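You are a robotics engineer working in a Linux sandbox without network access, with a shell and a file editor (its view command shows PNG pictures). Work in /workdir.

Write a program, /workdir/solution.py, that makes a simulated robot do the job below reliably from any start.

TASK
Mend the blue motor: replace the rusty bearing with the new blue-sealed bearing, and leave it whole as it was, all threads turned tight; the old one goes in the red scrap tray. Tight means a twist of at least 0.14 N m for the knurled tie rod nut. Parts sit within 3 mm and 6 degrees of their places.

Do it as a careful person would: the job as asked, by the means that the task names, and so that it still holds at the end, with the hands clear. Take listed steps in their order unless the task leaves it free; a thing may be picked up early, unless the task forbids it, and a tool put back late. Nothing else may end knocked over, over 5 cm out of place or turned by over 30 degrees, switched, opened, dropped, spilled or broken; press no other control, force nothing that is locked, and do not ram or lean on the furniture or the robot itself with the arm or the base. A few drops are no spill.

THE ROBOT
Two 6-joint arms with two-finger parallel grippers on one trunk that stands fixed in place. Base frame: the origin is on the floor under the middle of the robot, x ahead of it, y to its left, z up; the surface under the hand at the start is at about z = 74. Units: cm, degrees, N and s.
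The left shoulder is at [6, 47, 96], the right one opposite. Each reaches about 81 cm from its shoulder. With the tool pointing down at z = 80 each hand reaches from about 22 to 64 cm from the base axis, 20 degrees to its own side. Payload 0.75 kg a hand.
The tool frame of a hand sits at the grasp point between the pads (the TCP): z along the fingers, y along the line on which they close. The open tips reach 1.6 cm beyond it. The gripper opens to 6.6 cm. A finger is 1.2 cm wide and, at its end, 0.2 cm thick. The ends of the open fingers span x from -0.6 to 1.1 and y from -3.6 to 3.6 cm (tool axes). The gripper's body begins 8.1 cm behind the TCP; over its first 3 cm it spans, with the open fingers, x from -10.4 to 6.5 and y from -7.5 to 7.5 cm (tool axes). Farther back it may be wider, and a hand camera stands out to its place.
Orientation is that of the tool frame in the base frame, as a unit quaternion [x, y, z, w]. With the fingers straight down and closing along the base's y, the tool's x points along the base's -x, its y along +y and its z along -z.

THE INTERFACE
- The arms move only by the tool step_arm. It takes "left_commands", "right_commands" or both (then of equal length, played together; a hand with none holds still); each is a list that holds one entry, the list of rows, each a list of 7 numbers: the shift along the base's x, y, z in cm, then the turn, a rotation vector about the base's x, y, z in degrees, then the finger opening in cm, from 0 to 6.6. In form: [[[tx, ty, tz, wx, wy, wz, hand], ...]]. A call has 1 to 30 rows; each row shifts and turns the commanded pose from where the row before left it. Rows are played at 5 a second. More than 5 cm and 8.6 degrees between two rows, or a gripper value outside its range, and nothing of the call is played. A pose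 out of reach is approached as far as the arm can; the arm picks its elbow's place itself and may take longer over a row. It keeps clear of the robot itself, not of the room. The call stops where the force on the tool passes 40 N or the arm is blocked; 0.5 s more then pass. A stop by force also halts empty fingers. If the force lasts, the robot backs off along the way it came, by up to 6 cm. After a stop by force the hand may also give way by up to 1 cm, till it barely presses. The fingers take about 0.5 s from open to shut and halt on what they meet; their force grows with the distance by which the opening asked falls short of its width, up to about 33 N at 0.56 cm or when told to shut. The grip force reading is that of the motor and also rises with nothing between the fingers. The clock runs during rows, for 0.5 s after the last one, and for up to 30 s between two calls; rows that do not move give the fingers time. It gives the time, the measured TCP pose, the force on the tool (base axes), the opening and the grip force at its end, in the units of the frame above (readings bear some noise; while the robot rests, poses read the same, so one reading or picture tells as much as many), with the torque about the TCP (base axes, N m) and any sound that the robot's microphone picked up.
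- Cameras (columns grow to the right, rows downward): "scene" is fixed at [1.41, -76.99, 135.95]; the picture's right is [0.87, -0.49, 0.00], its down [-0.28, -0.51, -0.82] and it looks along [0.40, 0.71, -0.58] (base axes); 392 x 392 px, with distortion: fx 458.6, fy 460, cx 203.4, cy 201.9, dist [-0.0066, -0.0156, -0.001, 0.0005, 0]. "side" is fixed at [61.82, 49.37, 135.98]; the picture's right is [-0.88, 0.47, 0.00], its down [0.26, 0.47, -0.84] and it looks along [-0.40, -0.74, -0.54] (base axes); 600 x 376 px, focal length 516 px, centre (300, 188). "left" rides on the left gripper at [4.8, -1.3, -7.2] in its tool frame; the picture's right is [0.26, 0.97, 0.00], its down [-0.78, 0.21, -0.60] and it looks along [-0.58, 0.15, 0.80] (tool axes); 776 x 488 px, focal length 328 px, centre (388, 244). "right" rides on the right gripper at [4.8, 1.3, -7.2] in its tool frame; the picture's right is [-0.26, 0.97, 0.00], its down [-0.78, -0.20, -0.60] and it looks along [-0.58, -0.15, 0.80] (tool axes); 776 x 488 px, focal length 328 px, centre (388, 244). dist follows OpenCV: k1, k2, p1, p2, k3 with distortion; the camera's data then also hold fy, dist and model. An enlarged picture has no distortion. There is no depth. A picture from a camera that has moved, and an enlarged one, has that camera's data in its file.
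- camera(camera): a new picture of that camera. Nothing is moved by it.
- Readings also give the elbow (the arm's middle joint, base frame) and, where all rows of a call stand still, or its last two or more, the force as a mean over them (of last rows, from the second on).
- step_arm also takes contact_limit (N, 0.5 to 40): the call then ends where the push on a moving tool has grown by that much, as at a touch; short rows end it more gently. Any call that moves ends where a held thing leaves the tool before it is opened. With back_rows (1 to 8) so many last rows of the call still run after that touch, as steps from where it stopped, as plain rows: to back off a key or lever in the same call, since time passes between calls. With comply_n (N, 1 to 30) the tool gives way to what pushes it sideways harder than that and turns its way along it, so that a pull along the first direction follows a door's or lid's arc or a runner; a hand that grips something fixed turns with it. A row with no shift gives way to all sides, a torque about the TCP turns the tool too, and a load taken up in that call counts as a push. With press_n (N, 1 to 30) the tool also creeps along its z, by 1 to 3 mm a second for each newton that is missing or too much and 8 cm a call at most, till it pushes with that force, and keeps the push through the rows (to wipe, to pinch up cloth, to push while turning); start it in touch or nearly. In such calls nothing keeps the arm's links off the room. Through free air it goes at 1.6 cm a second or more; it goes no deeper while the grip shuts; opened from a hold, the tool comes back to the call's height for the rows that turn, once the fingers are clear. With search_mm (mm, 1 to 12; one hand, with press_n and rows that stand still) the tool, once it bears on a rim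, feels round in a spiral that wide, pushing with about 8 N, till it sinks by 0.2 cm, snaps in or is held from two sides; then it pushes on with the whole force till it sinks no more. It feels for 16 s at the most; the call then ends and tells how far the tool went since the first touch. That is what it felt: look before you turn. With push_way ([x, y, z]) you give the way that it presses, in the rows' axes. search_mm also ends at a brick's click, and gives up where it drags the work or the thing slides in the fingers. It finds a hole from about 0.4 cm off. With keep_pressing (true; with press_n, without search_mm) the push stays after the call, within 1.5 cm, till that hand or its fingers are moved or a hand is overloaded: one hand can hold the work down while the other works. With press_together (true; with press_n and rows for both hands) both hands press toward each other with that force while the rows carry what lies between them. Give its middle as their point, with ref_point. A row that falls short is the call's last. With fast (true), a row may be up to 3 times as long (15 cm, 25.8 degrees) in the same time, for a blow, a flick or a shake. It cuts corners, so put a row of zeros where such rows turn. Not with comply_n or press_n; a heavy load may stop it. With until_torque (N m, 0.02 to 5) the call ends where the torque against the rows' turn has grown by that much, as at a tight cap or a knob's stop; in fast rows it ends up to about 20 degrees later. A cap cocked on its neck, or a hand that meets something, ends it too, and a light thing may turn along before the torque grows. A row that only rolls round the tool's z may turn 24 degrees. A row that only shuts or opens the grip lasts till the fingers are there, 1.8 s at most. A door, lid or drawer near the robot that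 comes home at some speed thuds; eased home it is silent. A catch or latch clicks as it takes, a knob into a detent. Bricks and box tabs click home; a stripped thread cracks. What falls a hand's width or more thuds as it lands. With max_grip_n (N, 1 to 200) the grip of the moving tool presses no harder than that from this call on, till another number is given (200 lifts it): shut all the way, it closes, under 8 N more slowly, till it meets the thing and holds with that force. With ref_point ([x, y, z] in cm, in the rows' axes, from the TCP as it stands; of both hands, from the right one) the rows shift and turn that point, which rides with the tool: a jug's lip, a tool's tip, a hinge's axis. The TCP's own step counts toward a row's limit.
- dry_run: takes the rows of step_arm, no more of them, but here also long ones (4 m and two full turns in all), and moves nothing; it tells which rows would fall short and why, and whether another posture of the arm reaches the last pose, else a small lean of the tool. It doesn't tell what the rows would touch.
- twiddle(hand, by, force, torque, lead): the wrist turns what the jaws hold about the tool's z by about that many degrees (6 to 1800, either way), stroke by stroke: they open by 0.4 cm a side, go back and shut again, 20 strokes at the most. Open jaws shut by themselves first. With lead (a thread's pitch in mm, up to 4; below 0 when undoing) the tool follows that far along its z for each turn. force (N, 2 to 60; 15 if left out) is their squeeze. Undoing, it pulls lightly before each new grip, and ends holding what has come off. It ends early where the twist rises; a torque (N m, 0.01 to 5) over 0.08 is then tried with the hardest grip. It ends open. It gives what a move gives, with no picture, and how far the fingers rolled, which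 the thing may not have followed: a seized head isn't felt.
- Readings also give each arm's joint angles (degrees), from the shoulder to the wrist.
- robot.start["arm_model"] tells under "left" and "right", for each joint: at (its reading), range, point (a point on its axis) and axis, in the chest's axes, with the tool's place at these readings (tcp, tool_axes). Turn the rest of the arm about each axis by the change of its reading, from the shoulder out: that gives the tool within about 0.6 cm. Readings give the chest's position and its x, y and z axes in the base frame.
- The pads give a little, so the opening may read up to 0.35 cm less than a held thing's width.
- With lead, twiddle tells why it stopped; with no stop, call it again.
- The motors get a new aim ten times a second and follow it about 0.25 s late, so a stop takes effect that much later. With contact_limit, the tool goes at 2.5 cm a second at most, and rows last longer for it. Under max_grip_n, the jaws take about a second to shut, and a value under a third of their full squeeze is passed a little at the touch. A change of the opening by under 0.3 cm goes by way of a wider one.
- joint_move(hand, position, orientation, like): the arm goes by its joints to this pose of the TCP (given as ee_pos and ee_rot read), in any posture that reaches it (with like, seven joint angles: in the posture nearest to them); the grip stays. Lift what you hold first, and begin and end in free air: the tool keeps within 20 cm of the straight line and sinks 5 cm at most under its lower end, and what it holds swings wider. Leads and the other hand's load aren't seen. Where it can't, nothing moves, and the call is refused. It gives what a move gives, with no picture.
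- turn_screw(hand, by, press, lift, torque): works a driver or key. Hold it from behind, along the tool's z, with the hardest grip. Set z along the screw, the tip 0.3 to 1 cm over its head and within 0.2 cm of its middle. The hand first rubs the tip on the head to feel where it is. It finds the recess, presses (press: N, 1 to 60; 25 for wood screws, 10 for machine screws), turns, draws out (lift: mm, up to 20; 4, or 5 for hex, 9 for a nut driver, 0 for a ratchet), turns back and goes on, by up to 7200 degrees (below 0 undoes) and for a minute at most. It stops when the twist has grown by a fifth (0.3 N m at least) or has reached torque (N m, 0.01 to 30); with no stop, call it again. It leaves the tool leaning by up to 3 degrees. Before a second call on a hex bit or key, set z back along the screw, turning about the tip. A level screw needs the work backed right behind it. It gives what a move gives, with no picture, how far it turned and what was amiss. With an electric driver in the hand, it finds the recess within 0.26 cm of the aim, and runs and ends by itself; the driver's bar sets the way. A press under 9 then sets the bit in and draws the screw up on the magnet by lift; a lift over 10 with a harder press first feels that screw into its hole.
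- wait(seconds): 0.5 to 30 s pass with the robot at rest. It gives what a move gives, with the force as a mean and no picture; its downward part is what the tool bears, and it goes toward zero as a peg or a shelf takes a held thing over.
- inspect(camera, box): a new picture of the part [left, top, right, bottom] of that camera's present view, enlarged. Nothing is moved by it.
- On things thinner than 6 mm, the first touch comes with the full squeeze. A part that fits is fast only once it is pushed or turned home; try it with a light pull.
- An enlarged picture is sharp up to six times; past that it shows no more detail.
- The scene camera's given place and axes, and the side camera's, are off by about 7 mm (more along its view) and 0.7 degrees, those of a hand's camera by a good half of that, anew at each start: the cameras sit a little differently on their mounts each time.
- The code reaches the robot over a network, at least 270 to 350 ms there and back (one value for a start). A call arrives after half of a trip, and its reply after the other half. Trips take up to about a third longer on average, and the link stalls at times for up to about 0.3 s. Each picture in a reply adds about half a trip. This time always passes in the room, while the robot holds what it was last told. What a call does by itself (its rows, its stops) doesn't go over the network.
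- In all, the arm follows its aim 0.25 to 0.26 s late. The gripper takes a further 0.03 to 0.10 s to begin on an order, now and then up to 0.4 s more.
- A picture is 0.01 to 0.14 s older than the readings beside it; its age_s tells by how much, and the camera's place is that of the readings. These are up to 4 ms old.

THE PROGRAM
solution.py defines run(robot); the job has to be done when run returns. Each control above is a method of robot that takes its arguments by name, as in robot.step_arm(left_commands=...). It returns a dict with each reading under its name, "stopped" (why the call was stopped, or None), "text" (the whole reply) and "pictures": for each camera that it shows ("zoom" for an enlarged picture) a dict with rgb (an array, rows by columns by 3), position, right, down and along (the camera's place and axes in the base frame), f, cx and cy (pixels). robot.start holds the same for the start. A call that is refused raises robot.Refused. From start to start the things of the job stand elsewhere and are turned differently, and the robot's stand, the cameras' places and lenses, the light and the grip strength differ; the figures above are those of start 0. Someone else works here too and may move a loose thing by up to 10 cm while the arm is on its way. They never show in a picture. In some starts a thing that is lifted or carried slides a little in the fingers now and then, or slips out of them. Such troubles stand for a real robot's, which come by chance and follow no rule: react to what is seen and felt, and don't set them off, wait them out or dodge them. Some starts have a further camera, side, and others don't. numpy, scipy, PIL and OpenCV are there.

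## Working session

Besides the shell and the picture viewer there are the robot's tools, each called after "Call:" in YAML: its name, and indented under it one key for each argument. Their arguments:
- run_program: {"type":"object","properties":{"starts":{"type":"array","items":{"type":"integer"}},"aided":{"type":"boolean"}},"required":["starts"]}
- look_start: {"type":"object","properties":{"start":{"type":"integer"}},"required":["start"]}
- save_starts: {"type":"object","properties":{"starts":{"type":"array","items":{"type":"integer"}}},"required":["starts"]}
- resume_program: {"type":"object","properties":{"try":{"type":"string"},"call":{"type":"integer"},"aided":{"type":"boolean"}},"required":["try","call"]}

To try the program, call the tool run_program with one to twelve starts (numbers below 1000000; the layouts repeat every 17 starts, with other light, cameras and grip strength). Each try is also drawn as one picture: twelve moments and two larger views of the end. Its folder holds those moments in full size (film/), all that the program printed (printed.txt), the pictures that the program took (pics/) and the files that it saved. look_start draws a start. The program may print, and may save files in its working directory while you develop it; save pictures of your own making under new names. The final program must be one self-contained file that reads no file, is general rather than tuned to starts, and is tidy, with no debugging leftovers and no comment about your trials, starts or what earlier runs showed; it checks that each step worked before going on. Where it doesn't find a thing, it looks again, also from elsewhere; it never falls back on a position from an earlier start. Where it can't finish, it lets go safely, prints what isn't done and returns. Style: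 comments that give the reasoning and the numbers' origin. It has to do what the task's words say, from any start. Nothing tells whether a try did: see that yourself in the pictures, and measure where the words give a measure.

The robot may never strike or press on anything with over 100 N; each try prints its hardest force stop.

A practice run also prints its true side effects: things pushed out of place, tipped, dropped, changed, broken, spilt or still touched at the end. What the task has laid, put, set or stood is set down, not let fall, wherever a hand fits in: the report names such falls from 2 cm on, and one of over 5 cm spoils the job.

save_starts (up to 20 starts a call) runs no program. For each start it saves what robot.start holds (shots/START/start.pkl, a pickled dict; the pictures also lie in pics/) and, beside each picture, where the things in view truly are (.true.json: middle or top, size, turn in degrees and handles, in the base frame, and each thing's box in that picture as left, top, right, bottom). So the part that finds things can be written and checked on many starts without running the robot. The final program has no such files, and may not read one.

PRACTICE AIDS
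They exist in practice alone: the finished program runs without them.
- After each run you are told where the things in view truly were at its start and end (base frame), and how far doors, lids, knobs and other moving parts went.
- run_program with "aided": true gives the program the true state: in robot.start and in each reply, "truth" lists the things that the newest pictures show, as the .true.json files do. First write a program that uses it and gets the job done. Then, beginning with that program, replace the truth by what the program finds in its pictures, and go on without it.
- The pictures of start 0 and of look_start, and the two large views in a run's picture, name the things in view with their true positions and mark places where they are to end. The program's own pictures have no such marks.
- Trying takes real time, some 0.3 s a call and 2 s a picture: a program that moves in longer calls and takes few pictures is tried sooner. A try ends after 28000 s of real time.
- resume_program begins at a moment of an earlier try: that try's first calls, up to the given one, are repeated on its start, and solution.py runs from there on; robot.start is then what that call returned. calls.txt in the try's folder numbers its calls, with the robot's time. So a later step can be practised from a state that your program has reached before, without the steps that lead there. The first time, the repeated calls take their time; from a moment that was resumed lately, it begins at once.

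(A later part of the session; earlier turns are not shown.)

```bash
cd /workdir && sed -n 268,362p src/h_job.py
```

```text
            cowl.pose = bench.motor.shifted(shift + UP * 9.6)
            self.travel(hand, cowl.pose @ self.plan(hand, cowl)[2] @ Pose([2.0, 0.0, -10.0]))
            if self.examine(hand, cowl, 9.0):
                break
        else:
            raise Trouble("the motor is nowhere to be seen")
        bench.motor = Pose(cowl.pose.place - UP * 9.6)
        bench.views = fixed + list(self.overviews(hand, bench.motor.place))
        other = self.other(hand)
        bench.views.append(next(self.overviews(other, bench.motor.place)))
        self.examine(other, copy(cowl), 4.0)
        leaflet = spot(bench.views, LEAFLET, grid(bench.motor.place + [26.0, 0.0, 0.0], [18.0, 45.0, 0.0], 1.2))
        bench.leaflet = leaflet if leaflet.quality > 0.5 else None
        for part in (bench.tray, bench.new):
            part.pose = self.sighting(part, bench.views)
            if not part.pose:
                self.search(part)
        return cowl

    def add(self, shape, pose):
        part = Part(shape, pose, on_motor=True)
        self.bench.parts.append(part)
        return part

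    # ---- taking and putting

    def approach(self, hand, part, grasp):
        """Bring the open fingers round a part. False if it isn't as it was thought to be."""
        shape, planned = part.shape, part.pose
        opening, hover = opening_for(shape), shape.height - shape.tip + 0.9
        self.travel(self.use(hand), planned @ grasp @ Pose([0.0, 0.0, -5.0 - shape.radius / 2]), opening)
        on_shaft = shape in BEARINGS and part.seated() and not part.fallen
        if on_shaft:
            part.pose = self.bearing_seat(hand, planned)
        if not self.examine(hand, part, 0.3 if on_shaft else 1.5 if part.on_motor else 4.0):
            self.search(part)
            return False
        if part.fallen and part.pose.tilt() < ASKEW:
            part.pose, part.fallen = part.pose.upright(), False
        if norm(part.pose.place - planned.place) > 2.5 or norm(turn_vector(planned.rot.T @ part.pose.rot)) > 15.0:
            return False
        hand.go(part.pose @ grasp @ Pose([0.0, 0.0, -hover]), within=0.2)
        seen = part.pose
        if not self.examine(hand, part, 0.8, 8.0):
            return False
        if norm(part.pose.place - seen.place) > 0.6 or norm(turn_vector(seen.rot.T @ part.pose.rot)) > 10.0:
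            return False
        if part.on_motor and not part.seat:
            part.seat = part.pose
        hand.go(part.pose @ grasp, within=0.15, pace=1.0)
        return True

    def close(self, hand, part, grasp):
        hand.grip(0.0, 4)
        if not hand.holds(part.shape):
            raise Trouble(f"the fingers shut to {hand.width:.1f} cm, not on the {part.shape.name}")
        hand.part, hand.grasp = part, grasp

    def fetch(self, part, hands, goal=None, to_motor=False):
        """Take hold of a part with one of these hands so that it can put it at a goal, if need be by way of the table."""
        for _ in range(10):
            self.locate(part)
            takers = [part.hand] if part.on_motor and part.hand else self.hands
            plans = [self.plan(hand, part, goal, to_motor) for hand in takers if hand in hands]
            effort, hand, grasp = min(plans + [(np.inf, None, None)], key=lambda plan: plan[0])
            direct = effort < np.inf
            if not direct:
                effort, hand, grasp = min((self.plan(hand, part) for hand in takers), key=lambda plan: plan[0])
            if effort == np.inf:
                self.make_room(part)
                continue
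            if not self.approach(hand, part, grasp):
                continue
            part.free = not (part.shape is NUT and part.seated() and part.free)
            if part.shape is NUT and part.seated() and part.free:
                self.unscrew(hand, part)
            else:
                self.close(hand, part, grasp)
            self.lift(hand)
            if direct:
                return hand
            taker = min(hands, key=lambda hand: hand.distance(goal.place))
            self.set_down(hand, self.free_spot(hand, taker, goal, to_motor))
        raise Trouble(f"the {part.shape.name} could not be taken")

    def make_room(self, part):
        """No hand gets at a part: put the nearest larger one on the table somewhere else."""
        gaps = {each: norm(each.pose.place - part.pose.place) - each.shape.radius for each in self.bench.parts
                if each.pose and not each.on_motor and part.shape.radius < each.shape.radius < TRAY.radius}
        neighbour = min(gaps, key=gaps.get, default=None)
        if not neighbour or gaps[neighbour] > 9.0:
            raise Trouble(f"no hand gets at the {part.shape.name}")
        part.fallen = True
        hand = self.fetch(neighbour, self.hands)
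        self.set_down(hand, self.free_spot(hand, hand))
```

```bash
cd /workdir && cat src/c_view.py src/d_fit.py
```

```text
class Pose:
    """A frame: for a part, the middle of its foot with z along its axis."""

    def __init__(self, place, rot=np.eye(3), quality=1.0):
        self.place, self.rot, self.quality = np.array(place, float), rot, quality

    def at(self, points):
        return np.asarray(points, float) @ self.rot.T + self.place

    def __matmul__(self, inner):
        return Pose(self.at(inner.place), self.rot @ inner.rot, inner.quality)

    def inverse(self):
        return Pose(-self.place @ self.rot, self.rot.T)

    def shifted(self, shift):
        return Pose(self.place + shift, self.rot, self.quality)

    def spun(self, angle):
        return Pose(self.place, self.rot @ turn(UP * angle), self.quality)

    def spun_toward(self, other, period):
        """This frame, turned about its axis by whole periods (freely for none) to come nearest to another."""
        between = self.rot.T @ other.rot
        angle = heading([between[0, 0] + between[1, 1], between[1, 0] - between[0, 1]])
        return self.spun(angle - wrap(angle, period) if period else angle)

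    def tilt(self):
        return float(np.degrees(np.arccos(np.clip(self.rot[2, 2], -1.0, 1.0))))

    def levelling(self):
        """The least turn that stands this frame upright."""
        axis = np.cross(self.rot[:, 2], UP)
        return turn(axis / max(norm(axis), 1e-9) * self.tilt())

    def upright(self):
        return Pose(self.place, self.levelling() @ self.rot, self.quality)


def camera_pose(picture):
    axes = np.array([picture["right"], picture["down"], picture["along"]], float)
    return Pose(picture["position"], Rotation.from_matrix(axes.T).as_matrix())


class View:
    """A picture with its camera. The fixed cameras' distortion is about a pixel and is left out."""

    def __init__(self, picture, camera=None):
        camera = camera or camera_pose(picture)
        self.rgb = np.asarray(picture["rgb"], np.float32)
        self.place, self.axes = camera.place, camera.rot.T
        self.f, self.centre = float(picture["f"]), np.array([picture["cx"], picture["cy"]], float)
        self.open = np.ones(self.rgb.shape[:2], np.float32)
        self.blurs = {}

    def project(self, points):
        local = (points - self.place) @ self.axes.T
        return self.centre + self.f * local[..., :2] / np.maximum(local[..., 2:], 0.5)

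    def blurred(self, sigma):
        if sigma not in self.blurs:
            self.blurs[sigma] = cv2.GaussianBlur(self.rgb, (0, 0), sigma)
        return self.blurs[sigma]

    def cover(self, corners):
        """Leave out what a convex body hides."""
        hull = cv2.convexHull(self.project(corners).astype(np.int32))
        cv2.fillConvexPoly(self.open, hull, 0.0)

    def shows(self, pixels):
        return sample(self.open, pixels, 0.0) > 0.99

    def tone(self, weights):
        """A mix of the colours' logarithms: its steps don't depend on brightness or colour cast."""
        if "log" not in self.blurs:
            self.blurs["log"] = np.log(self.blurred(0.8) + 12.0)
        return np.where(self.open > 0, self.blurs["log"] @ np.asarray(weights, np.float32), np.float32("nan"))


def sample(image, pixels, outside=None):
    """Values of an image between its pixels."""
    flat = pixels.reshape(-1, 2) - 0.5
    grid = np.zeros((-(-len(flat) // 512) * 512, 2), np.float32)
    grid[:len(flat)] = np.clip(flat, -9.0, 2000.0)
    border = cv2.BORDER_REPLICATE if outside is None else cv2.BORDER_CONSTANT
    values = cv2.remap(image, grid.reshape(-1, 512, 2), None, cv2.INTER_LINEAR,
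                       borderMode=border, borderValue=outside or 0.0)
    return values.reshape(len(grid), -1)[:len(flat)].reshape(pixels.shape[:-1] + image.shape[2:])


def grid(middle, reaches, step):
    """Points round a middle, as far as the reaches along x, y and z."""
    counts = np.ceil(np.asarray(reaches) / step)
    axes = [np.arange(-count, count + 1) for count in counts]
    return middle + np.stack(np.meshgrid(*axes, indexing="ij"), -1).reshape(-1, 3) * step


def scan(views, weights, inner, outer, places):
    """For each place, how clearly the tone drops from an outline's inner points to its outer ones."""
    score = np.zeros(len(places))
    for view in views:
        tone = view.tone(weights)
        for pair in zip(inner, outer):
            high, low = (sample(tone, view.project(places + point), np.nan) for point in pair)
            step = np.nan_to_num(high - low)
            score += np.clip(step, -1.0, 1.0) + 0.05 * np.clip(step, 0.0, 2.0)
    return score / len(inner)


def find_edges(image, pixels, normals, contrasts, reach):
    """Offset and strength of the best edge along each normal."""
    steps = np.arange(-reach - 1.5, reach + 1.51, 0.5)
    profile = sample(image, pixels[:, None] + normals[:, None] * steps[:, None])
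    slope, steps = profile[:, 2:] - profile[:, :-2], steps[1:-1]
    strength = np.where(contrasts.any(1)[:, None], np.einsum("nsc,nc->ns", slope, contrasts),
                        np.linalg.norm(slope, axis=2))
    peaks = (strength[:, 1:-1] >= strength[:, :-2]) & (strength[:, 1:-1] >= strength[:, 2:])
    best = np.argmax(strength[:, 1:-1] * peaks * np.exp(-0.5 * (steps[1:-1] / (0.7 * reach)) ** 2), axis=1)
    rows = np.arange(len(best))
    before, peak, after = (strength[rows, best + k] for k in range(3))
    fine = np.clip(0.25 * (before - after) / np.minimum(before - 2 * peak + after, -1e-6), -0.5, 0.5)
    return steps[best + 1] + fine, peak * peaks[rows, best]
ANY = np.zeros(3)
BRIGHT = np.ones(3) / 3 ** 0.5
BLUE = np.array([-0.6, 0.0, 0.8])
YELLOW = np.array([0.55, 0.25, -0.8])
NEAR, FAR, BOTH = 1, -1, 0
CLEAR_EDGE = 5.0


def circle(radius, height, count):
    angles = (np.arange(count) + 0.25) * 2 * np.pi / count
    return np.c_[radius * np.cos(angles), radius * np.sin(angles), np.full(count, float(height))]


def ring(radius, height, contrast=ANY, half=BOTH, count=48, middle=(0.0, 0.0)):
    """A level circular edge; contrast is the change of colour across it, going outward."""
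    out = circle(1.0, 0.0, count)
    return np.c_[out * radius + [*middle, height], np.cross(UP, out), out, np.tile([*contrast, half], (count, 1))]


def line(start, end, out, contrast=ANY, count=6):
    """A straight edge; contrast is the change of colour across it, going the way of out."""
    start, end = np.array(start, float), np.array(end, float)
    rest = np.r_[(end - start) / norm(end - start), out, contrast, BOTH]
    return np.c_[np.linspace(start, end, count), np.tile(rest, (count, 1))]


def spokes(inner, outer, width, height, contrast, angles, count=6):
    """Both edges of the tops of radial bars."""
    edges = np.vstack([line([inner, side * width / 2, height], [outer, side * width / 2, height], [0, side, 0],
                            contrast, count) for side in (-1, 1)])
    return np.vstack([np.c_[(edges[:, :9].reshape(-1, 3) @ turn(UP * angle).T).reshape(-1, 9), edges[:, 9:]]
                      for angle in angles])


def hidden(points, eye, solids):
    """Which points lie behind one of the upright cylinders (radius, foot, top) on the part's axis."""
    behind = np.zeros(len(points), bool)
    way = eye - points
    for radius, foot, top in solids:
        ends = np.sort((np.array([foot + 0.02, top - 0.02]) - points[:, 2:]) / way[:, 2:], axis=1).clip(0.0, 1.0)
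        nearest = -np.sum(points[:, :2] * way[:, :2], axis=1) / np.sum(way[:, :2] ** 2, axis=1)
        nearest = points[:, :2] + way[:, :2] * nearest.clip(ends[:, 0], ends[:, 1])[:, None]
        behind |= (ends[:, 1] > ends[:, 0]) & (np.linalg.norm(nearest, axis=1) < radius)
    return behind


def edges_in_view(view, edges, solids, pose):
    """The edge points that the picture should show: place, pixel, normal in the picture, contrast."""
    points = pose.at(edges[:, :3])
    pixels = view.project(points)
    along = view.project(points + 0.01 * edges[:, 3:6] @ pose.rot.T) - pixels
    out = view.project(points + 0.01 * edges[:, 6:9] @ pose.rot.T) - pixels
    normals = along[:, ::-1] * [1.0, -1.0] / np.maximum(np.linalg.norm(along, axis=1), 1e-9)[:, None]
    normals *= np.sign(np.sum(normals * out, axis=1))[:, None]
    eye = pose.inverse().at(view.place)
    facing = np.sum((eye - edges[:, :3]) * edges[:, 6:9], axis=1) * edges[:, 12] >= 0
    seen = facing & view.shows(pixels) & ~hidden(edges[:, :3], eye, solids)
    return points[seen], pixels[seen], normals[seen], edges[seen, 9:12]


def fit_edges(view, edges, solids, guess, tilt_doubt, yaw_doubt=5.0, first_reach=0.25, grain=0.012):
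    """Pull a model's edges onto the picture's. The quality is the share of them that met one."""
    pose = Pose(guess.place, guess.rot, 0.0)
    scale = view.f / max((pose.at(edges[:, :3].mean(axis=0)) - view.place) @ view.axes[2], 3.0)
    noise = max(0.5, grain * scale)
    image = view.blurred(round(float(np.clip(noise, 0.8, 3.0)), 1))
    doubts = np.array([1.0, 1.0, 1.0, tilt_doubt, tilt_doubt, yaw_doubt])
    for reach in np.geomspace(first_reach, 0.04 + 2 * grain, 7):
        points, pixels, normals, contrasts = edges_in_view(view, edges, solids, pose)
        if len(points) < 20:
            return Pose(pose.place, pose.rot, 0.0)
        offsets, strengths = find_edges(image, pixels, normals, contrasts, max(2.0, reach * scale))
        strengths *= max(1.0, min(noise, 3.0))
        depths = (points - view.place) @ view.axes[2]
        sideways = np.sum(normals * (pixels - view.centre), axis=1) / view.f
        slopes = np.c_[normals, -sideways] @ view.axes * (view.f / depths)[:, None]
        jacobian = np.c_[slopes, np.radians(np.cross(points - pose.place, slopes))]
        drift = np.r_[pose.place - guess.place, turn_vector(pose.rot @ guess.rot.T)]
        step = np.zeros(6)
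        for width in np.geomspace(max(noise, 0.4 * reach * scale), max(noise, 0.12 * reach * scale), 5):
            weights = np.clip(strengths / CLEAR_EDGE, 0.0, 1.0) / (1 + ((offsets - jacobian @ step) / width) ** 2) ** 2
            weights *= 30.0 / len(points) / noise ** 2
            step = np.linalg.solve(jacobian.T @ (jacobian * weights[:, None]) + np.diag(doubts ** -2),
                                   jacobian.T @ (weights * offsets) - drift / doubts ** 2)
        met = (np.abs(offsets - jacobian @ step) < 1.6 * noise) & (strengths > 0.4 * CLEAR_EDGE)
        pose = Pose(pose.place + step[:3], turn(step[3:]) @ pose.rot, met.sum() / max(len(met), 0.3 * len(edges)))
    return pose


def best_spin(view, marks, solids, pose, angles):
    """The turn about its own axis that lays a part's marks on the picture's edges."""
    reach = max(1.0, 0.06 * view.f / norm(pose.place - view.place))

    def clearness(angle):
        _, pixels, normals, contrasts = edges_in_view(view, marks, solids, pose.spun(angle))
        if not len(pixels):
            return 0.0
        return np.clip(find_edges(view.blurred(0.8), pixels, normals, contrasts, reach)[1], 0.0, 2 * CLEAR_EDGE).sum()
    return pose.spun(max(angles, key=clearness))


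def finger_edges(width):
    """The outline of both fingers as the hand's camera sees it, in the tool frame."""
    edges = []
    for side in (-1, 1):
        pad = side * (width / 2 + 0.01)
        near, far, back = np.array([[0.837, pad, 1.6], [-0.109, pad, 1.6], [0.837, pad + side * 0.223, 1.6]])
        up_pad, up_back = np.array([[-0.338, side * 0.088, -1.0], [0.209, side * 0.415, -1.0]])
        edges += [line(0.85 * near + 0.15 * far, 0.15 * near + 0.85 * far, [0, -side * 0.7, 0.7], BRIGHT, 8),
                  line(far + 0.1 * up_pad, far + 2.5 * up_pad, [-0.7, -side * 0.7, 0], BRIGHT, 14),
                  line(back + 0.1 * up_back, back + 1.6 * up_back, [0.7, side * 0.7, 0], BRIGHT, 12)]
    return np.vstack(edges)


def finger_corners(width, side):
    """Corners of a convex body round one finger, in the tool frame."""
    corners = [(0.9, -0.03, 1.66), (-0.17, -0.03, 1.66), (0.9, 0.28, 1.66), (-0.17, 0.28, 1.66),
               (1.9, 0.3, -3.0), (-1.75, 0.3, -3.0), (1.9, 2.3, -3.0), (-1.75, 2.3, -3.0),
               (2.0, 5.5, -5.5), (-4.0, 5.5, -5.5), (-3.6, 0.45, -6.5)]
    return np.array([(x, side * (width / 2 + y), z) for x, y, z in corners])


def find_camera(picture, stated, width):
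    """Where the hand's camera truly sits in the tool frame, from the fingers in its picture."""
    view, edges = View(picture, stated), finger_edges(width)
    view.rgb = np.clip(view.rgb.max(axis=2, keepdims=True), 35.0, 90.0).repeat(3, axis=2)
    places = grid(np.zeros(3), [1.5, 1.2, 1.8], 0.1)
    across = 0.15 * edges[:, 6:9]
    score = scan([view], -BRIGHT, edges[:, :3] - across, edges[:, :3] + across, places)
    fingers = fit_edges(view, edges, [], Pose(places[np.argmax(score)]), 0.2, 0.2, 0.15)
    camera = fingers.inverse() @ stated
    return Pose(camera.place, camera.rot, fingers.quality)
```

```bash
cd /workdir && cat src/e_shapes.py src/f_hand.py src/g_bench.py
```

```text
@dataclass(eq=False)
class Shape:
    name: str
    radius: float
    height: float
    tone: tuple                  # weights of the colours' logarithms that make it stand out by 1 or more
    outline: tuple               # pairs of points, just inside and just outside
    spins: tuple = (0.0,)        # turns at which the outline is tried
    rim: np.ndarray = None       # the edges that are fitted first
    details: np.ndarray = None   # the other round edges
    marks: np.ndarray = None     # the edges that show its turn
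    period: float = 0.0          # the marks repeat after so many degrees
    solids: tuple = ()           # what hides edges
    grain: float = 0.012         # how rough its edges are
    width: float = 0.0           # the opening read when it is held
    tip: float = 0.0             # height of the fingertips over its foot when it is held
    bite: float = 0.33           # the tool's x on its axis: the middle of the pads
    entry: float = 0.0           # height over its seat at which its foot meets the motor
    play: float = 0.2            # how far off its seat's axis it may come and still enter
    clicks: bool = False
    levels: float = 0.0          # doubt of the tilt that a fit gives; 0 where it is too small to level by

    def middle(self, pose):
        return pose.at(UP * self.height / 2)

    def grasp(self, yaw, lean):
        """The tool in the part's frame. It leans only about the closing line, so the pads lie flat."""
        rot = leaning(yaw, lean)
        bite = rot @ [self.bite, 0.0, 1.1]
        lowest = min(rot[2] @ [x, 0.0, 1.6] for x in (-0.11, 0.84))
        return Pose([-bite[0], -bite[1], self.tip - lowest], rot)


SEEN, SURE = 0.5, 0.63


def round_outline(*rings, count=16):
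    return tuple(np.vstack([circle(ring_[k], ring_[2], count) for ring_ in rings]) for k in (0, 1))


def straight_outline(corners, margin, count):
    """Pairs of points along the sides between these corners, which run anticlockwise round a flat face."""
    corners, pairs = np.array(corners, float), []
    normal = np.cross(corners[1] - corners[0], corners[2] - corners[1])
    for start, end in zip(corners, corners[1:]):
        out = np.cross(end - start, normal)
        points = start + np.linspace(0.15, 0.85, count)[:, None] * (end - start)
        pairs.append([points - margin * out / norm(out), points + margin * out / norm(out)])
    return tuple(np.concatenate(pairs, axis=1))


COWL = Shape(
    "cowl", 6.15, 7.8, (-1.7, 0.0, 1.7), round_outline((5.5, 6.7, 6.4)),
    rim=ring(6.0, 6.46, -BLUE, FAR),
    details=np.vstack([ring(4.96, 6.24, BLUE, NEAR)]
                      + [ring(radius - 0.116, 6.5, BLUE, NEAR, 36) for radius in (2.32, 3.015, 3.71, 4.405)]
                      + [ring(radius + 0.116, 6.5, -BLUE, FAR, 36) for radius in (2.32, 3.015, 3.71, 4.405)]),
    marks=spokes(2.67, 4.06, 0.26, 6.5, -BLUE, range(0, 360, 30), 3), period=30.0, solids=((1.65, 6.3, 7.8),),
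    width=3.28, tip=6.65, entry=6.0, clicks=True, levels=0.4)
FAN = Shape(
    "fan", 4.8, 2.7, (3.0, 3.0, -6.0), round_outline((4.2, 5.4, 0.3)),
    rim=np.vstack([ring(4.77, 0.33, -YELLOW, FAR), ring(4.77, 0.12, -YELLOW, NEAR)]),
    details=np.vstack([ring(1.185, 2.65, ANY, FAR, 24), ring(1.2, 2.65, -BRIGHT, NEAR, 24)]),
    marks=spokes(2.3, 4.4, 0.19, 1.4, -BRIGHT, range(0, 360, 45)), period=45.0, solids=((1.15, 0.0, 2.6),),
    width=2.23, tip=1.55, entry=2.1, clicks=True, levels=0.5)
NUT = Shape(
    "nut", 1.1, 2.05, (-2.5, 5.0, -2.5), round_outline((0.7, 1.5, 1.9), count=12),
    rim=np.vstack([ring(1.075, 1.96, -YELLOW, FAR, 71), ring(1.075, 0.96, -YELLOW, NEAR, 71)]),
    details=np.vstack([ring(0.317, 2.0, ANY, BOTH, 36), ring(1.045, 2.0, ANY, NEAR, 71)]), grain=0.025,
    width=2.07, tip=0.75, bite=0.1, entry=1.35, play=0.12)
SHIELD = Shape(
    "end shield", 5.6, 2.0, (2.0, 2.0, 2.0), round_outline((5.2, 6.0, 0.55), (1.3, 0.4, 1.9)),
    rim=np.vstack([ring(5.62, 0.58, ANY, FAR), ring(5.62, 0.0, ANY, NEAR)]),
    details=np.vstack([ring(2.088, 1.93, ANY, FAR), ring(2.0, 1.93, ANY, NEAR), ring(0.767, 1.93, BRIGHT, NEAR, 24)]),
    marks=np.vstack([spokes(2.5, 4.8, 0.345, 0.65, BRIGHT, (50, 90, 130, 230, 270, 310))]
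                    + [ring(0.333, 0.58, BRIGHT, count=12, middle=(x, 0.0)) for x in (-4.5, 4.5)]),
    period=180.0, solids=((1.95, 0.0, 1.85),), width=4.12, tip=0.85, entry=5.0, levels=0.4)
OLD_BEARING = Shape(
    "rusty bearing", 1.6, 1.0, (3.0, -3.0, 0.0), round_outline((1.15, 2.1, 0.9), (1.15, 0.2, 0.9), count=12),
    rim=np.vstack([ring(1.6, 0.93, ANY, FAR), ring(1.6, 0.0, ANY, NEAR)]),
    details=np.vstack([ring(1.4, 0.9, BRIGHT), ring(0.837, 0.9, -BRIGHT), ring(0.603, 0.9, ANY, NEAR)]),
    width=3.04, tip=0.2, entry=4.6, levels=1.0)
NEW_BEARING = Shape(
    "new bearing", 1.6, 1.0, (-1.25, -1.25, 2.5), round_outline((1.1, 1.8, 0.9), (1.1, 0.4, 0.9), count=12),
    rim=np.vstack([ring(1.372, 0.88, -BLUE), ring(0.85, 0.88, BLUE)]),
    details=np.vstack([ring(1.6, 0.93, ANY, FAR), ring(1.6, 0.0, ANY, NEAR), ring(0.6, 0.88, ANY, NEAR)]),
    width=3.04, tip=0.2, entry=4.6, levels=0.8)
BEARINGS = (OLD_BEARING, NEW_BEARING)
STATOR = Shape(
    "open motor", 4.5, 0.1, (3.0, -3.0, 0.0), round_outline((3.5, 4.8, -0.6), (3.0, 1.85, -0.8)),
    rim=ring(4.23, -0.5, BRIGHT, count=72), details=ring(2.17, -0.7, -BRIGHT), solids=((0.55, -0.4, 4.2),))
TRAY = Shape(
    "scrap tray", 7.8, 3.0, (1.3, -1.3, 0.0),
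    straight_outline([(6, 5, 3), (-6, 5, 3), (-6, -5, 3), (6, -5, 3), (6, 5, 3)], 0.9, 4), tuple(range(0, 180, 12)))
MOTOR = Shape("motor", 9.5, 17.4, (-1.7, 0.0, 1.7),
              round_outline((4.5, 8.0, 16.0), (4.5, 8.0, 11.0), (4.5, 8.5, 5.0), count=12))
LEAFLET = Shape(
    "leaflet", 23.0, 26.5, (3.2, 1.5, -2.2),
    straight_outline([(5.5, 21, 26.5), (-9.4, 21, 0), (-9.4, -21, 0), (5.5, -21, 26.5)], 1.8, 8), tuple(range(-36, 37, 4)))


def spot(views, shape, places):
    """The place and turn at which a shape's outline stands out most."""
    best = Pose(places[0], quality=0.0)
    for spin in shape.spins:
        rot = turn(UP * spin)
        score = scan(views, shape.tone, shape.outline[0] @ rot.T, shape.outline[1] @ rot.T, places)
        if score.max() > best.quality:
            best = Pose(places[np.argmax(score)], rot, float(score.max()))
    return best


def scan_step(shape):
    return norm(shape.outline[0][0] - shape.outline[1][0]) / 3


def fit_shape(view, shape, guess, tilt_doubt, spin_doubt, solids=()):
    """A part's pose from a rough one: first by its rim, then by all its edges."""
    solids = shape.solids + tuple(solids)
    rough = fit_edges(view, shape.rim, solids, guess, tilt_doubt, 0.1, 1.5 * scan_step(shape), 2 * shape.grain)
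    edges = np.vstack([shape.rim, shape.details])
    pose = fit_edges(view, edges, solids, Pose(rough.place, guess.rot if tilt_doubt < 1 else rough.rot),
                     tilt_doubt, 0.1, 0.25, shape.grain)
    reach = min(spin_doubt, shape.period / 2)
    for _ in range(int(np.ceil(reach / 50.0))):
        pose = best_spin(view, shape.marks, solids, pose, np.arange(-reach, reach, 1.0))
        pose = fit_edges(view, np.vstack([edges, shape.marks]), solids, pose, tilt_doubt, 3.0, 0.15, shape.grain)
    return pose


def best_fit(poses):
    """The best of these fits; they are made in turn till one is clearly right."""
    best = Pose(np.zeros(3), quality=-1.0)
    for pose in poses:
        best = max(best, pose, key=lambda each: each.quality)
        if best.quality > SURE:
            break
    return best


NUT_BODY = ((0.63, 0.0, 1.0), (1.07, 1.0, 2.0))
NUT_TILTS, ANY_TILTS = (0.0, 66.0, 90.0, 180.0), (0.0, 15.0, 32.0, 50.0)


def nut_hull():
    return np.vstack([circle(radius, height, 24) for radius, *heights in NUT_BODY for height in heights])


def nut_edges(view, pose):
    """The edges that this picture shows of a nut that lies any way round."""
    eye, edges = pose.inverse().at(view.place), [ring(0.317, height, count=16) for height in (0.0, 2.0)]
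    for radius, foot, top in NUT_BODY:
        for height, way in ((foot, -1.0), (top, 1.0)):
            edges.append(ring(radius, height, count=int(45 * radius)))
            edges[-1][:, 8] = way
        for side in (-1, 1):
            out = turn(UP * (heading(eye) + side * np.degrees(np.arccos(min(1.0, radius / norm(eye[:2]))))))[:, 0]
            edges.append(line(radius * out + UP * (foot + 0.1), radius * out + UP * (top - 0.1), out, count=8))
    edges = np.vstack(edges)
    return edges[~hidden(edges[:, :3], eye, [(radius - 0.04, foot, top) for radius, foot, top in NUT_BODY])]


def fit_tilted(view, shape, pose, tilt_doubt):
    """A part's pose from a rough one, where it need not be upright."""
    if shape is not NUT:
        return fit_shape(view, shape, fit_shape(view, shape, pose, tilt_doubt, 0.0), tilt_doubt / 2, 180.0)
    for reach in (0.4, 0.2, 0.15):
        pose = fit_edges(view, nut_edges(view, pose), (), pose, tilt_doubt, 12.0, reach, shape.grain)
    return pose


def fit_fallen(view, shape, middles, tilts, tilt_doubt):
    """The pose of a part that may have fallen over, with its middle near one of these places."""
    guesses = []
    for tilt in tilts:
        tries = []
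        for way in np.arange(0.0, 360.0, 20.0) if tilt % 180 else [0.0]:
            rot = turn(turn(UP * way) @ [0.0, tilt, 0.0])
            foot = -rot[:, 2] * shape.height / 2
            inner, outer = (points @ rot.T for points in shape.outline)
            if shape is NUT:
                pose = Pose(middles.mean(axis=0) + foot, rot)
                edges, eye = nut_edges(view, pose), pose.inverse().at(view.place)
                beyond = 2 * (edges[:, :3] + 0.05 * edges[:, 6:9]) - eye
                outline = edges[~hidden(beyond, eye, NUT_BODY)][::4, :3] @ rot.T + foot
                inner, outer = 0.75 * outline - foot, 1.3 * outline - foot
            score = scan([view], shape.tone, inner, outer, middles + foot)
            tries.append(Pose(middles[np.argmax(score)] + foot, rot, score.max()))
        guesses += sorted(tries, key=lambda pose: -pose.quality)[:5]

    def merit(pose):
        return pose.quality - 0.2 * np.abs(middles[:, 2] - shape.middle(pose)[2]).min()
    return max((fit_tilted(view, shape, guess, tilt_doubt) for guess in guesses), key=merit)
WRIST, ARM_LENGTH = 19.97, 60.59
LEAST_REACH, EASY_REACH, FULL_REACH = 27.5, 58.8, 60.2
PAD = np.array([0.33, 0.0, 1.1])
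BODY = np.array([(x, y, -8.1) for x in np.linspace(-10.4, 6.5, 6) for y in np.linspace(-7.5, 7.5, 6)]
                + [(x, y, -6.3) for x in (3.5, 6.5) for y in (-3.5, 0.0, 3.5)]
                + [(x, y, z) for x in (-8.0, 0.0, 6.0) for y in (-6.0, 0.0, 6.0) for z in (-13.0, -19.0)])


def finger_points(opening):
    """Points on the outside of the fingers, in the tool frame."""
    return np.array([(x, side * (opening / 2 + 0.25 + 0.415 * back), 1.6 - back) for side in (-1, 1)
                     for back in (0.0, 1.5, 3.0, 5.0, 7.0) for x in (-0.2 - 0.34 * back, 0.9 + 0.21 * back)])


class Hand(Arm):
    """An arm with its camera. Its poses are levelled: the slant of its readings is taken out."""

    def __init__(self, robot, side):
        super().__init__(robot, side)
        self.levellings = [(self.place, np.zeros(3), 4.0)]
        self.first_picture = robot.start["pictures"][side]
        self.stated_camera = self.tool.inverse() @ camera_pose(self.first_picture)
        self.camera = find_camera(self.first_picture, self.stated_camera, self.width)
        self.resting = False
        self.part = self.grasp = None

    @property
    def tool(self):
        return Pose(self.place, self.slant(self.place)[0] @ self.rot)

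    def slant(self, place):
        """The turn from the read tool to the true one at a place, and its doubt, from the nearest levellings."""
        places, slants, doubts = map(np.array, zip(*self.levellings))
        doubts = np.hypot(doubts, np.linalg.norm(places - place, axis=1) / 15.0)
        return turn(turn(UP * self.azimuth(place)) @ np.average(slants, 0, doubts ** -4)), doubts.min()

    def holds(self, shape):
        return self.opening == 0.0 and abs(self.width - shape.width) < 0.3

    def azimuth(self, place):
        return heading(place - self.chain.shoulder)

    def distance(self, place):
        return norm((place - self.chain.shoulder)[:2])

    def upright(self, place, roll=0.0):
        """The tool pointing down at a place; with no roll, its camera is on the shoulder's side."""
        return Pose(place, turn(UP * (self.azimuth(place) + roll)) @ DOWN)

    def roll(self, tool):
        return wrap(heading(np.cross(tool.rot[:, 1], UP)) - self.azimuth(tool.place))

    def stretch(self, tool):
        return norm(tool.place - WRIST * self.slant(tool.place)[0].T @ tool.rot[:, 2] - self.chain.shoulder)

    def wrist_angles(self, tool):
        """How far the wrist bends down from the forearm, in the arm's plane, and how far it rolls."""
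        wrist = tool.place - WRIST * tool.rot[:, 2] - self.chain.shoulder
        dip = np.arccos(min(1.0, norm(wrist) / ARM_LENGTH)) - np.arcsin(wrist[2] / norm(wrist))
        rot = (turn(UP * heading(wrist)) @ turn([0.0, np.degrees(dip), 0.0])).T @ tool.rot
        hinge = np.cross([1.0, 0.0, 0.0], rot[:, 2]) @ rot
        return heading([rot[0, 2], -rot[2, 2]]), heading([hinge[1], -hinge[0]])

    def go(self, tool, **options):
        """Move to a pose; at the end of its reach the tool leans outward about its tips as far as it must."""
        self.resting = False
        tips = tool.at([0.0, 0.0, 1.6])
        lean = turn(turn(UP * self.azimuth(tips)) @ [0.0, -0.25, 0.0])
        for _ in range(160):
            if self.stretch(tool) <= FULL_REACH:
                break
            tool = Pose(tips + lean @ (tool.place - tips), lean @ tool.rot)
        else:
            raise Trouble(f"the {self.side} arm doesn't reach there")
        self.move(tool.place, self.slant(tool.place)[0].T @ tool.rot, **options)
        if self.part and not self.holds(self.part.shape):
            raise Trouble(f"the {self.part.shape.name} has left the fingers")

    def view(self, points=None):
        """A new picture, enlarged round these points, without what the fingers hide."""
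        camera = self.tool @ self.camera
        size = np.array(np.shape(self.first_picture["rgb"])[1::-1])
        share = 1.0
        if points is not None:
            pixels = View(self.first_picture, camera).project(points).clip(0.0, size)
            share = max(1 / 6, *(np.ptp(pixels, axis=0) / size))
        if share > 0.9:
            picture = self.robot.camera(camera=self.side)["pictures"][self.side]
        else:
            corner = np.clip((pixels.min(axis=0) + pixels.max(axis=0) - share * size) / 2, 0.0, (1 - share) * size)
            box = [int(v) for v in (*corner, *(corner + share * size))]
            picture = self.robot.inspect(camera=self.side, box=box)["pictures"]["zoom"]
        view = View(picture, camera)
        for side in (-1, 1):
            view.cover(self.tool.at(finger_corners(self.width, side)))
        return view

    def level(self, pose, doubt):
        """Learn the slant from how an upright part seems to lean. Gives the part's upright pose."""
        before = self.tool
        if doubt:
            slant = turn_vector(pose.levelling() @ before.rot @ self.rot.T)
            self.levellings.append((self.place, turn(-UP * self.azimuth(self.place)) @ slant, doubt))
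        return (self.tool @ before.inverse() @ pose).upright()
TABLE = 74.0
PLATFORM_EDGE, PLATFORM_TOP = 18.0, 82.0
MOTOR_BODIES = ((10.0, 0.8), (9.3, 8.5), (6.6, 10.0), (4.8, 12.0), (1.5, 15.0))
SHAFT_TOP = 15.0
ASKEW = 7.0


class Part:
    """A loose thing and what is known about it."""

    def __init__(self, shape, pose=None, on_motor=False):
        self.shape, self.pose, self.on_motor = shape, pose, on_motor
        self.seat = self.hand = self.last = None
        self.undone = 0.0
        self.free = self.started = self.fallen = False

    def seated(self):
        """Whether it stands on its shaft or rod, not just anywhere on the motor."""
        return self.on_motor and self.pose.tilt() < ASKEW and (
            not self.seat or norm((self.pose.place - self.seat.place)[:2]) < 1.0)

    def hull(self, margin=0.0, pose=None):
        radius = self.shape.radius + margin
        return (pose or self.pose).at(np.vstack([circle(radius, 0.0, 12), circle(radius, self.shape.height, 12)]))


class Bench:
    """What stands on the table, and where there is room."""

    def __init__(self):
        self.motor = self.leaflet = None
        self.tray, self.new = Part(TRAY), Part(NEW_BEARING)
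        self.parts, self.views = [self.tray, self.new], []

    def bodies(self, without=(), motor=True):
        """Upright cylinders (foot, radius, top) round all things but the leaflet."""
        bodies = []
        for part in self.parts:
            if part.pose and part not in without and (motor or not part.on_motor or part.shape is NUT):
                middle, hull = part.shape.middle(part.pose), part.hull()
                bodies.append((np.r_[middle[:2], hull[:, 2].min()],
                               np.linalg.norm((hull - middle)[:, :2], axis=1).max(), hull[:, 2].max()))
        if motor:
            bodies += [(self.motor.place, radius, self.motor.place[2] + top) for radius, top in MOTOR_BODIES]
        return bodies

    def gap(self, points, bodies):
        """How far these points keep from the bodies, the robot's platform and the leaflet's face."""
        gaps = [np.maximum(np.linalg.norm((points - foot)[:, :2], axis=1) - radius, points[:, 2] - top)
                for foot, radius, top in bodies]
        gaps.append(np.maximum(points[:, 0] - PLATFORM_EDGE, points[:, 2] - PLATFORM_TOP))
        if self.tray.pose:
            x, y, z = np.abs(self.tray.pose.inverse().at(points)).T
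            gaps.append(np.maximum(np.abs(np.maximum(x - 6.0, y - 5.0)) - 0.8, z - TRAY.height))
        if self.leaflet:
            x, y, z = self.leaflet.inverse().at(points).T
            gaps.append(np.maximum(0.49 * z - 0.87 * (x + 10.0), np.abs(y) - 23.0))
        return float(np.min(gaps))

    def clear_height(self, start, end, hanging, radius, without):
        """How high the TCP must be between two places, with a load that hangs so far under it."""
        height, way = TABLE + hanging + 1.5, (end - start)[:2]
        for foot, body_radius, top in self.bodies(without):
            share = np.clip((foot - start)[:2] @ way / max(way @ way, 1e-6), 0.0, 1.0)
            gap = norm((foot - start)[:2] - share * way) - body_radius
            if gap < max(14.0, radius + 1.5):
                height = max(height, top + 1.5 + (hanging if gap < radius + 1.5 else -5.0))
        return height

    def mask(self, view, part):
        """Leave out of a picture the known things that hide the table or may be taken for this part."""
        view = copy(view)
        view.open = view.open.copy()
        for foot, radius, top in self.bodies([part]):
            low = top < foot[2] + (4.0 if part.shape is NUT and radius > 3.0 else 0.9)
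            if not low and radius != MOTOR_BODIES[1][0]:
                view.cover(foot + np.vstack([circle(radius + 0.3, 0.0, 12), circle(radius + 0.3, top - foot[2], 12)]))
        if self.leaflet:
            view.cover(self.leaflet.at([(x, y, z) for y in (-23, 23) for x, z in ((-10, 0), (10, 0), (5, 28))]))
        return view

    def bare(self, place, radius):
        """Whether the overviews showed nothing but table round this place."""
        points = place + np.vstack([circle(ring_, 0.0, int(5 * ring_)) for ring_ in np.arange(0.7, radius, 1.0)])
        bare = np.zeros(len(points), bool)
        for view in self.views:
            image, around = view.blurred(0.8), view.project(grid(self.motor.place, [24, 24, 0], 3.0))
            table = np.median(sample(image, around)[view.shows(around)], axis=0)
            pixels = view.project(points)
            ratio = np.log((sample(image, pixels) + 12.0) / (table + 12.0))
            bare |= view.shows(pixels) & (np.ptp(ratio, axis=1) < 0.12) & (np.abs(ratio.mean(axis=1)) < 0.45)
        return bare.mean() > 0.97
```

```bash
cd /workdir && cat dev/hook.py; cat dev/brief.py
```

```text
# dev only: logs what the program does beside the truth
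import pickle,traceback,builtins,time,functools
np.set_printoptions(suppress=True,precision=2,linewidth=220)
def _log(*a):
    with open('log.txt','a') as f: builtins.print(*a,file=f)
class _Spy:
    def __init__(s,r): s._r=r;s.start=r.start;s.Refused=r.Refused;s.n=0;s.truth=r.start.get('truth');s.clock=0;s.pics=[];s.calls=[];s.fits=[]
    def __getattr__(s,name):
        f=getattr(s._r,name)
        def g(**k):
            r=f(**k);s.n+=1;s.truth=r.get('truth');s.clock=r.get('clock',s.clock)
            if name in('camera','inspect'):
                for c,p in r['pictures'].items():
                    q=dict(p);q['rgb']=cv2.imencode('.jpg',np.asarray(p['rgb'])[...,::-1],[cv2.IMWRITE_JPEG_QUALITY,97,cv2.IMWRITE_JPEG_SAMPLING_FACTOR,cv2.IMWRITE_JPEG_SAMPLING_FACTOR_444])[1];s.pics.append(dict(n=s.n,cam=k.get('camera'),pic=q,truth=s.truth))
                line=f"{s.n} {name} {k} pic{len(s.pics)-1}"
            else:
                side=k.get('hand') or ('left' if 'left_commands' in k else 'right')
                rows=k.get(side+'_commands',[[]])[0];d=np.sum(rows,0)[:6].round(2).tolist() if rows else ''
                o={a:b for a,b in k.items() if 'commands' not in a and a not in('hand','position','orientation','like') and b!=200}
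                ex=[l for l in r['text'].split('\n') if l and not l.startswith(('left','right','chest','clock','stopped','stops so','truth'))]
                line=f"{s.n} {side[0]} t{r.get('clock')} n{len(rows)} {d} {round(rows[-1][6],2) if rows else name} {o or ''} -> {r.get(side+'_ee_pos')} F{r.get(side+'_mean force',r.get(side+'_force'))} Tz{r.get(side+'_ft_torque',[0,0,0])[2]} w{r.get(side+'_gripper_width')} g{r.get(side+'_gripper_force')} {r.get('stopped') or ''} {ex or ''} {_tr(s,_cur[0]) if _cur[0] else ''}"
                s.calls.append(dict(n=s.n,name=name,k=k,r={a:b for a,b in r.items() if a not in('pictures','text')}))
                if r.get('stopped') or ex: _log('      !',s.n,(r.get('stopped') or '')[:110],ex)
            _log('        ',line) if 0 else open('spy.txt','a').write(line+'\n')
            return r
        return g
def print(*a):_log('>>>',*a,_tr(_S[0],_cur[0]) if _cur[0] else '');builtins.print(*a)
_NAMES={'cowl':'cowl','fan':'cream fan','nut':'nut','end shield':'shield','rusty bearing':'rusty','new bearing':'sealed','scrap tray':'scrap tray','open motor':'blue motor'}
_cur=[None];_S=[None];_depth=[0]
def _truth(s,part):
    T=[t for t in (s.truth or []) if _NAMES[part.shape.name] in t['name'] and 'centre' in t]
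    if not T:return None
    ref=part.pose.place if part.pose else np.zeros(3)
    for h in _S[1].hands if len(_S)>1 else []:
        if h.part is part: ref=h.place
    return min(T,key=lambda t:norm(np.array(t['centre'])-ref))
def _tr(s,part):
    t=_truth(s,part)
    return f"T{t['centre']} y{t['yaw']} t{t['tilt']}" if t else 'T-'
def _fmt(x):
    if isinstance(x,Pose):return f"{x.place} y{heading(x.rot[:,0]):.1f} t{x.tilt():.1f} q{x.quality:.2f}"
    if isinstance(x,Part):return x.shape.name
    if isinstance(x,Hand):return x.side
    if isinstance(x,(list,tuple)):return '['+','.join(map(_fmt,x))+']'
    if isinstance(x,float):return '%.2f'%x
    if isinstance(x,View):return 'view'
    return str(x)
def _wrap(name,before):
    if not hasattr(Job,name):return
    f=getattr(Job,name)
    def g(self,*a,**k):
        s=_S[0];part=next((x for x in a if isinstance(x,Part)),None) or next((x.part for x in a if isinstance(x,Hand)),None)
        hand=next((x for x in a if isinstance(x,Hand)),None)
        if part:_cur[0]=part
        ind='  '*_depth[0]
        if before:_log(f"{ind}[{s.n} t{s.clock:.0f}] {name} {_fmt(a)}")
        _depth[0]+=1;g0=hand.grasp if hand else None
        try:r=f(self,*a,**k)
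        finally:_depth[0]-=1
        ex=''
        if name.startswith('examine'):ex=f"{_fmt(part.pose) if r else ''} slant{turn_vector(hand.slant(hand.place)[0])[:2]} {_tr(s,part)} pic{len(s.pics)-1} fits{[round(float(x['pose'].quality),2) for x in s.fits if x['pic']==len(s.pics)-1]}"
        if name=='measure_hold' and hand.grasp:d=hand.grasp.inverse();ex=f"inhand{d.place} turn{turn_vector(d.rot@g0.rot)} {_tr(s,part)} pic{len(s.pics)-1}"
        if name=='twist':ex=f"g{s.calls[-1]['r'][hand.side+'_gripper_force']} {_tr(s,_cur[0])}"
        if name in('sink','release'):ex=f"F{hand.force.round(0)} {_tr(s,part)}"
        if name=='survey':ex=f"leaflet {_fmt(self.bench.leaflet)} tray {_fmt(self.bench.tray.pose)} {_tr(s,self.bench.tray)} new {_fmt(self.bench.new.pose)} cams {[(h.camera.place-h.stated_camera.place,round(h.camera.quality,2)) for h in self.hands]}"
        if name=='approach' and r:ex=f"roll {hand.roll(hand.tool):.0f} lean {180-hand.tool.tilt():.1f} stretch {hand.stretch(hand.tool):.1f} miss {hand.place-(part.pose@a[2]).place}"
        if not before or ex:_log(f"{ind}[{s.n} t{s.clock:.0f}] {name} {_fmt(part) if part else ''} -> {_fmt(r)} {ex}")
        return r
    g.__name__=name;setattr(Job,name,g)
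for _n in('remove','fit','scrap','search','unscrew','screw_on','insert','set_down','survey','tighten','let_go','upend','make_room'):_wrap(_n,True)
for _n in('examine','examine_fallen','measure_hold','sink','release','sighting','approach','twist'):_wrap(_n,False)
_fit0=fit_shape
def fit_shape(view,shape,guess,*a,**k):
    p=_fit0(view,shape,guess,*a,**k);s=_S[0];J=_S[1] if len(_S)>1 else None
    cam=s.pics[-1]['cam'];h=[h for h in J.hands if h.side==cam]
    if h:s.fits.append(dict(pic=len(s.pics)-1,shape=shape.name,guess=guess,pose=p,args=a,camera=Pose(view.place,view.axes.T),tool=h[0].tool,slant=h[0].slant(h[0].place)[0],width=h[0].width,held=h[0].part is not None))
    return p
_init0=Job.__init__
def _init(self,*a):_S.append(self);_init0(self,*a)
Job.__init__=_init
_run0=run
def run(robot):
    s=_S[0]=_Spy(robot);t=time.process_time()
    try:_run0(s)
    except BaseException:_log(traceback.format_exc());builtins.print('CRASH',traceback.format_exc()[-300:])
    finally:
        _log('END t',s.clock,'calls',s.n,'pics',len(s.pics),'cpu %.0f'%(time.process_time()-t))
        P=lambda p:(p.place,p.rot,p.quality)
        pickle.dump(dict(pics=s.pics,calls=s.calls,fits=[{k:P(v) if isinstance(v,Pose) else v for k,v in f.items()} for f in s.fits]),open('spy.pkl','wb'))
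_MODE=open('/workdir/dev/mode.txt').read().split()
if len(_MODE):exec(compile(open('/workdir/dev/'+_MODE[0]+'.py').read(),_MODE[0],'exec'))
import sys,glob,re
run=int(sys.argv[1])
for d in sorted(glob.glob(f'/workdir/runs/{run:03d}_start*'),key=lambda d:int(d.split('start')[1])):
    try:L=open(d+'/log.txt').read().split('\n')
    except: print(d,'no log');continue
    print('==',d.split('/')[-1],[l for l in L if l.startswith('END')])
    last=''
    for l in L:
        if re.match(r'\[\d+ t\d+\] (remove|fit|scrap)',l):last=l
        if l.startswith('>>>') or ' ~ ' in l or 'Trouble:' in l or 'Error' in l or 'Refused' in l or(' ! ' in l and 'pop' not in l and 'click' not in l and 'torque' not in l):print('  ',last[:28].ljust(28),l.strip()[:170])
```

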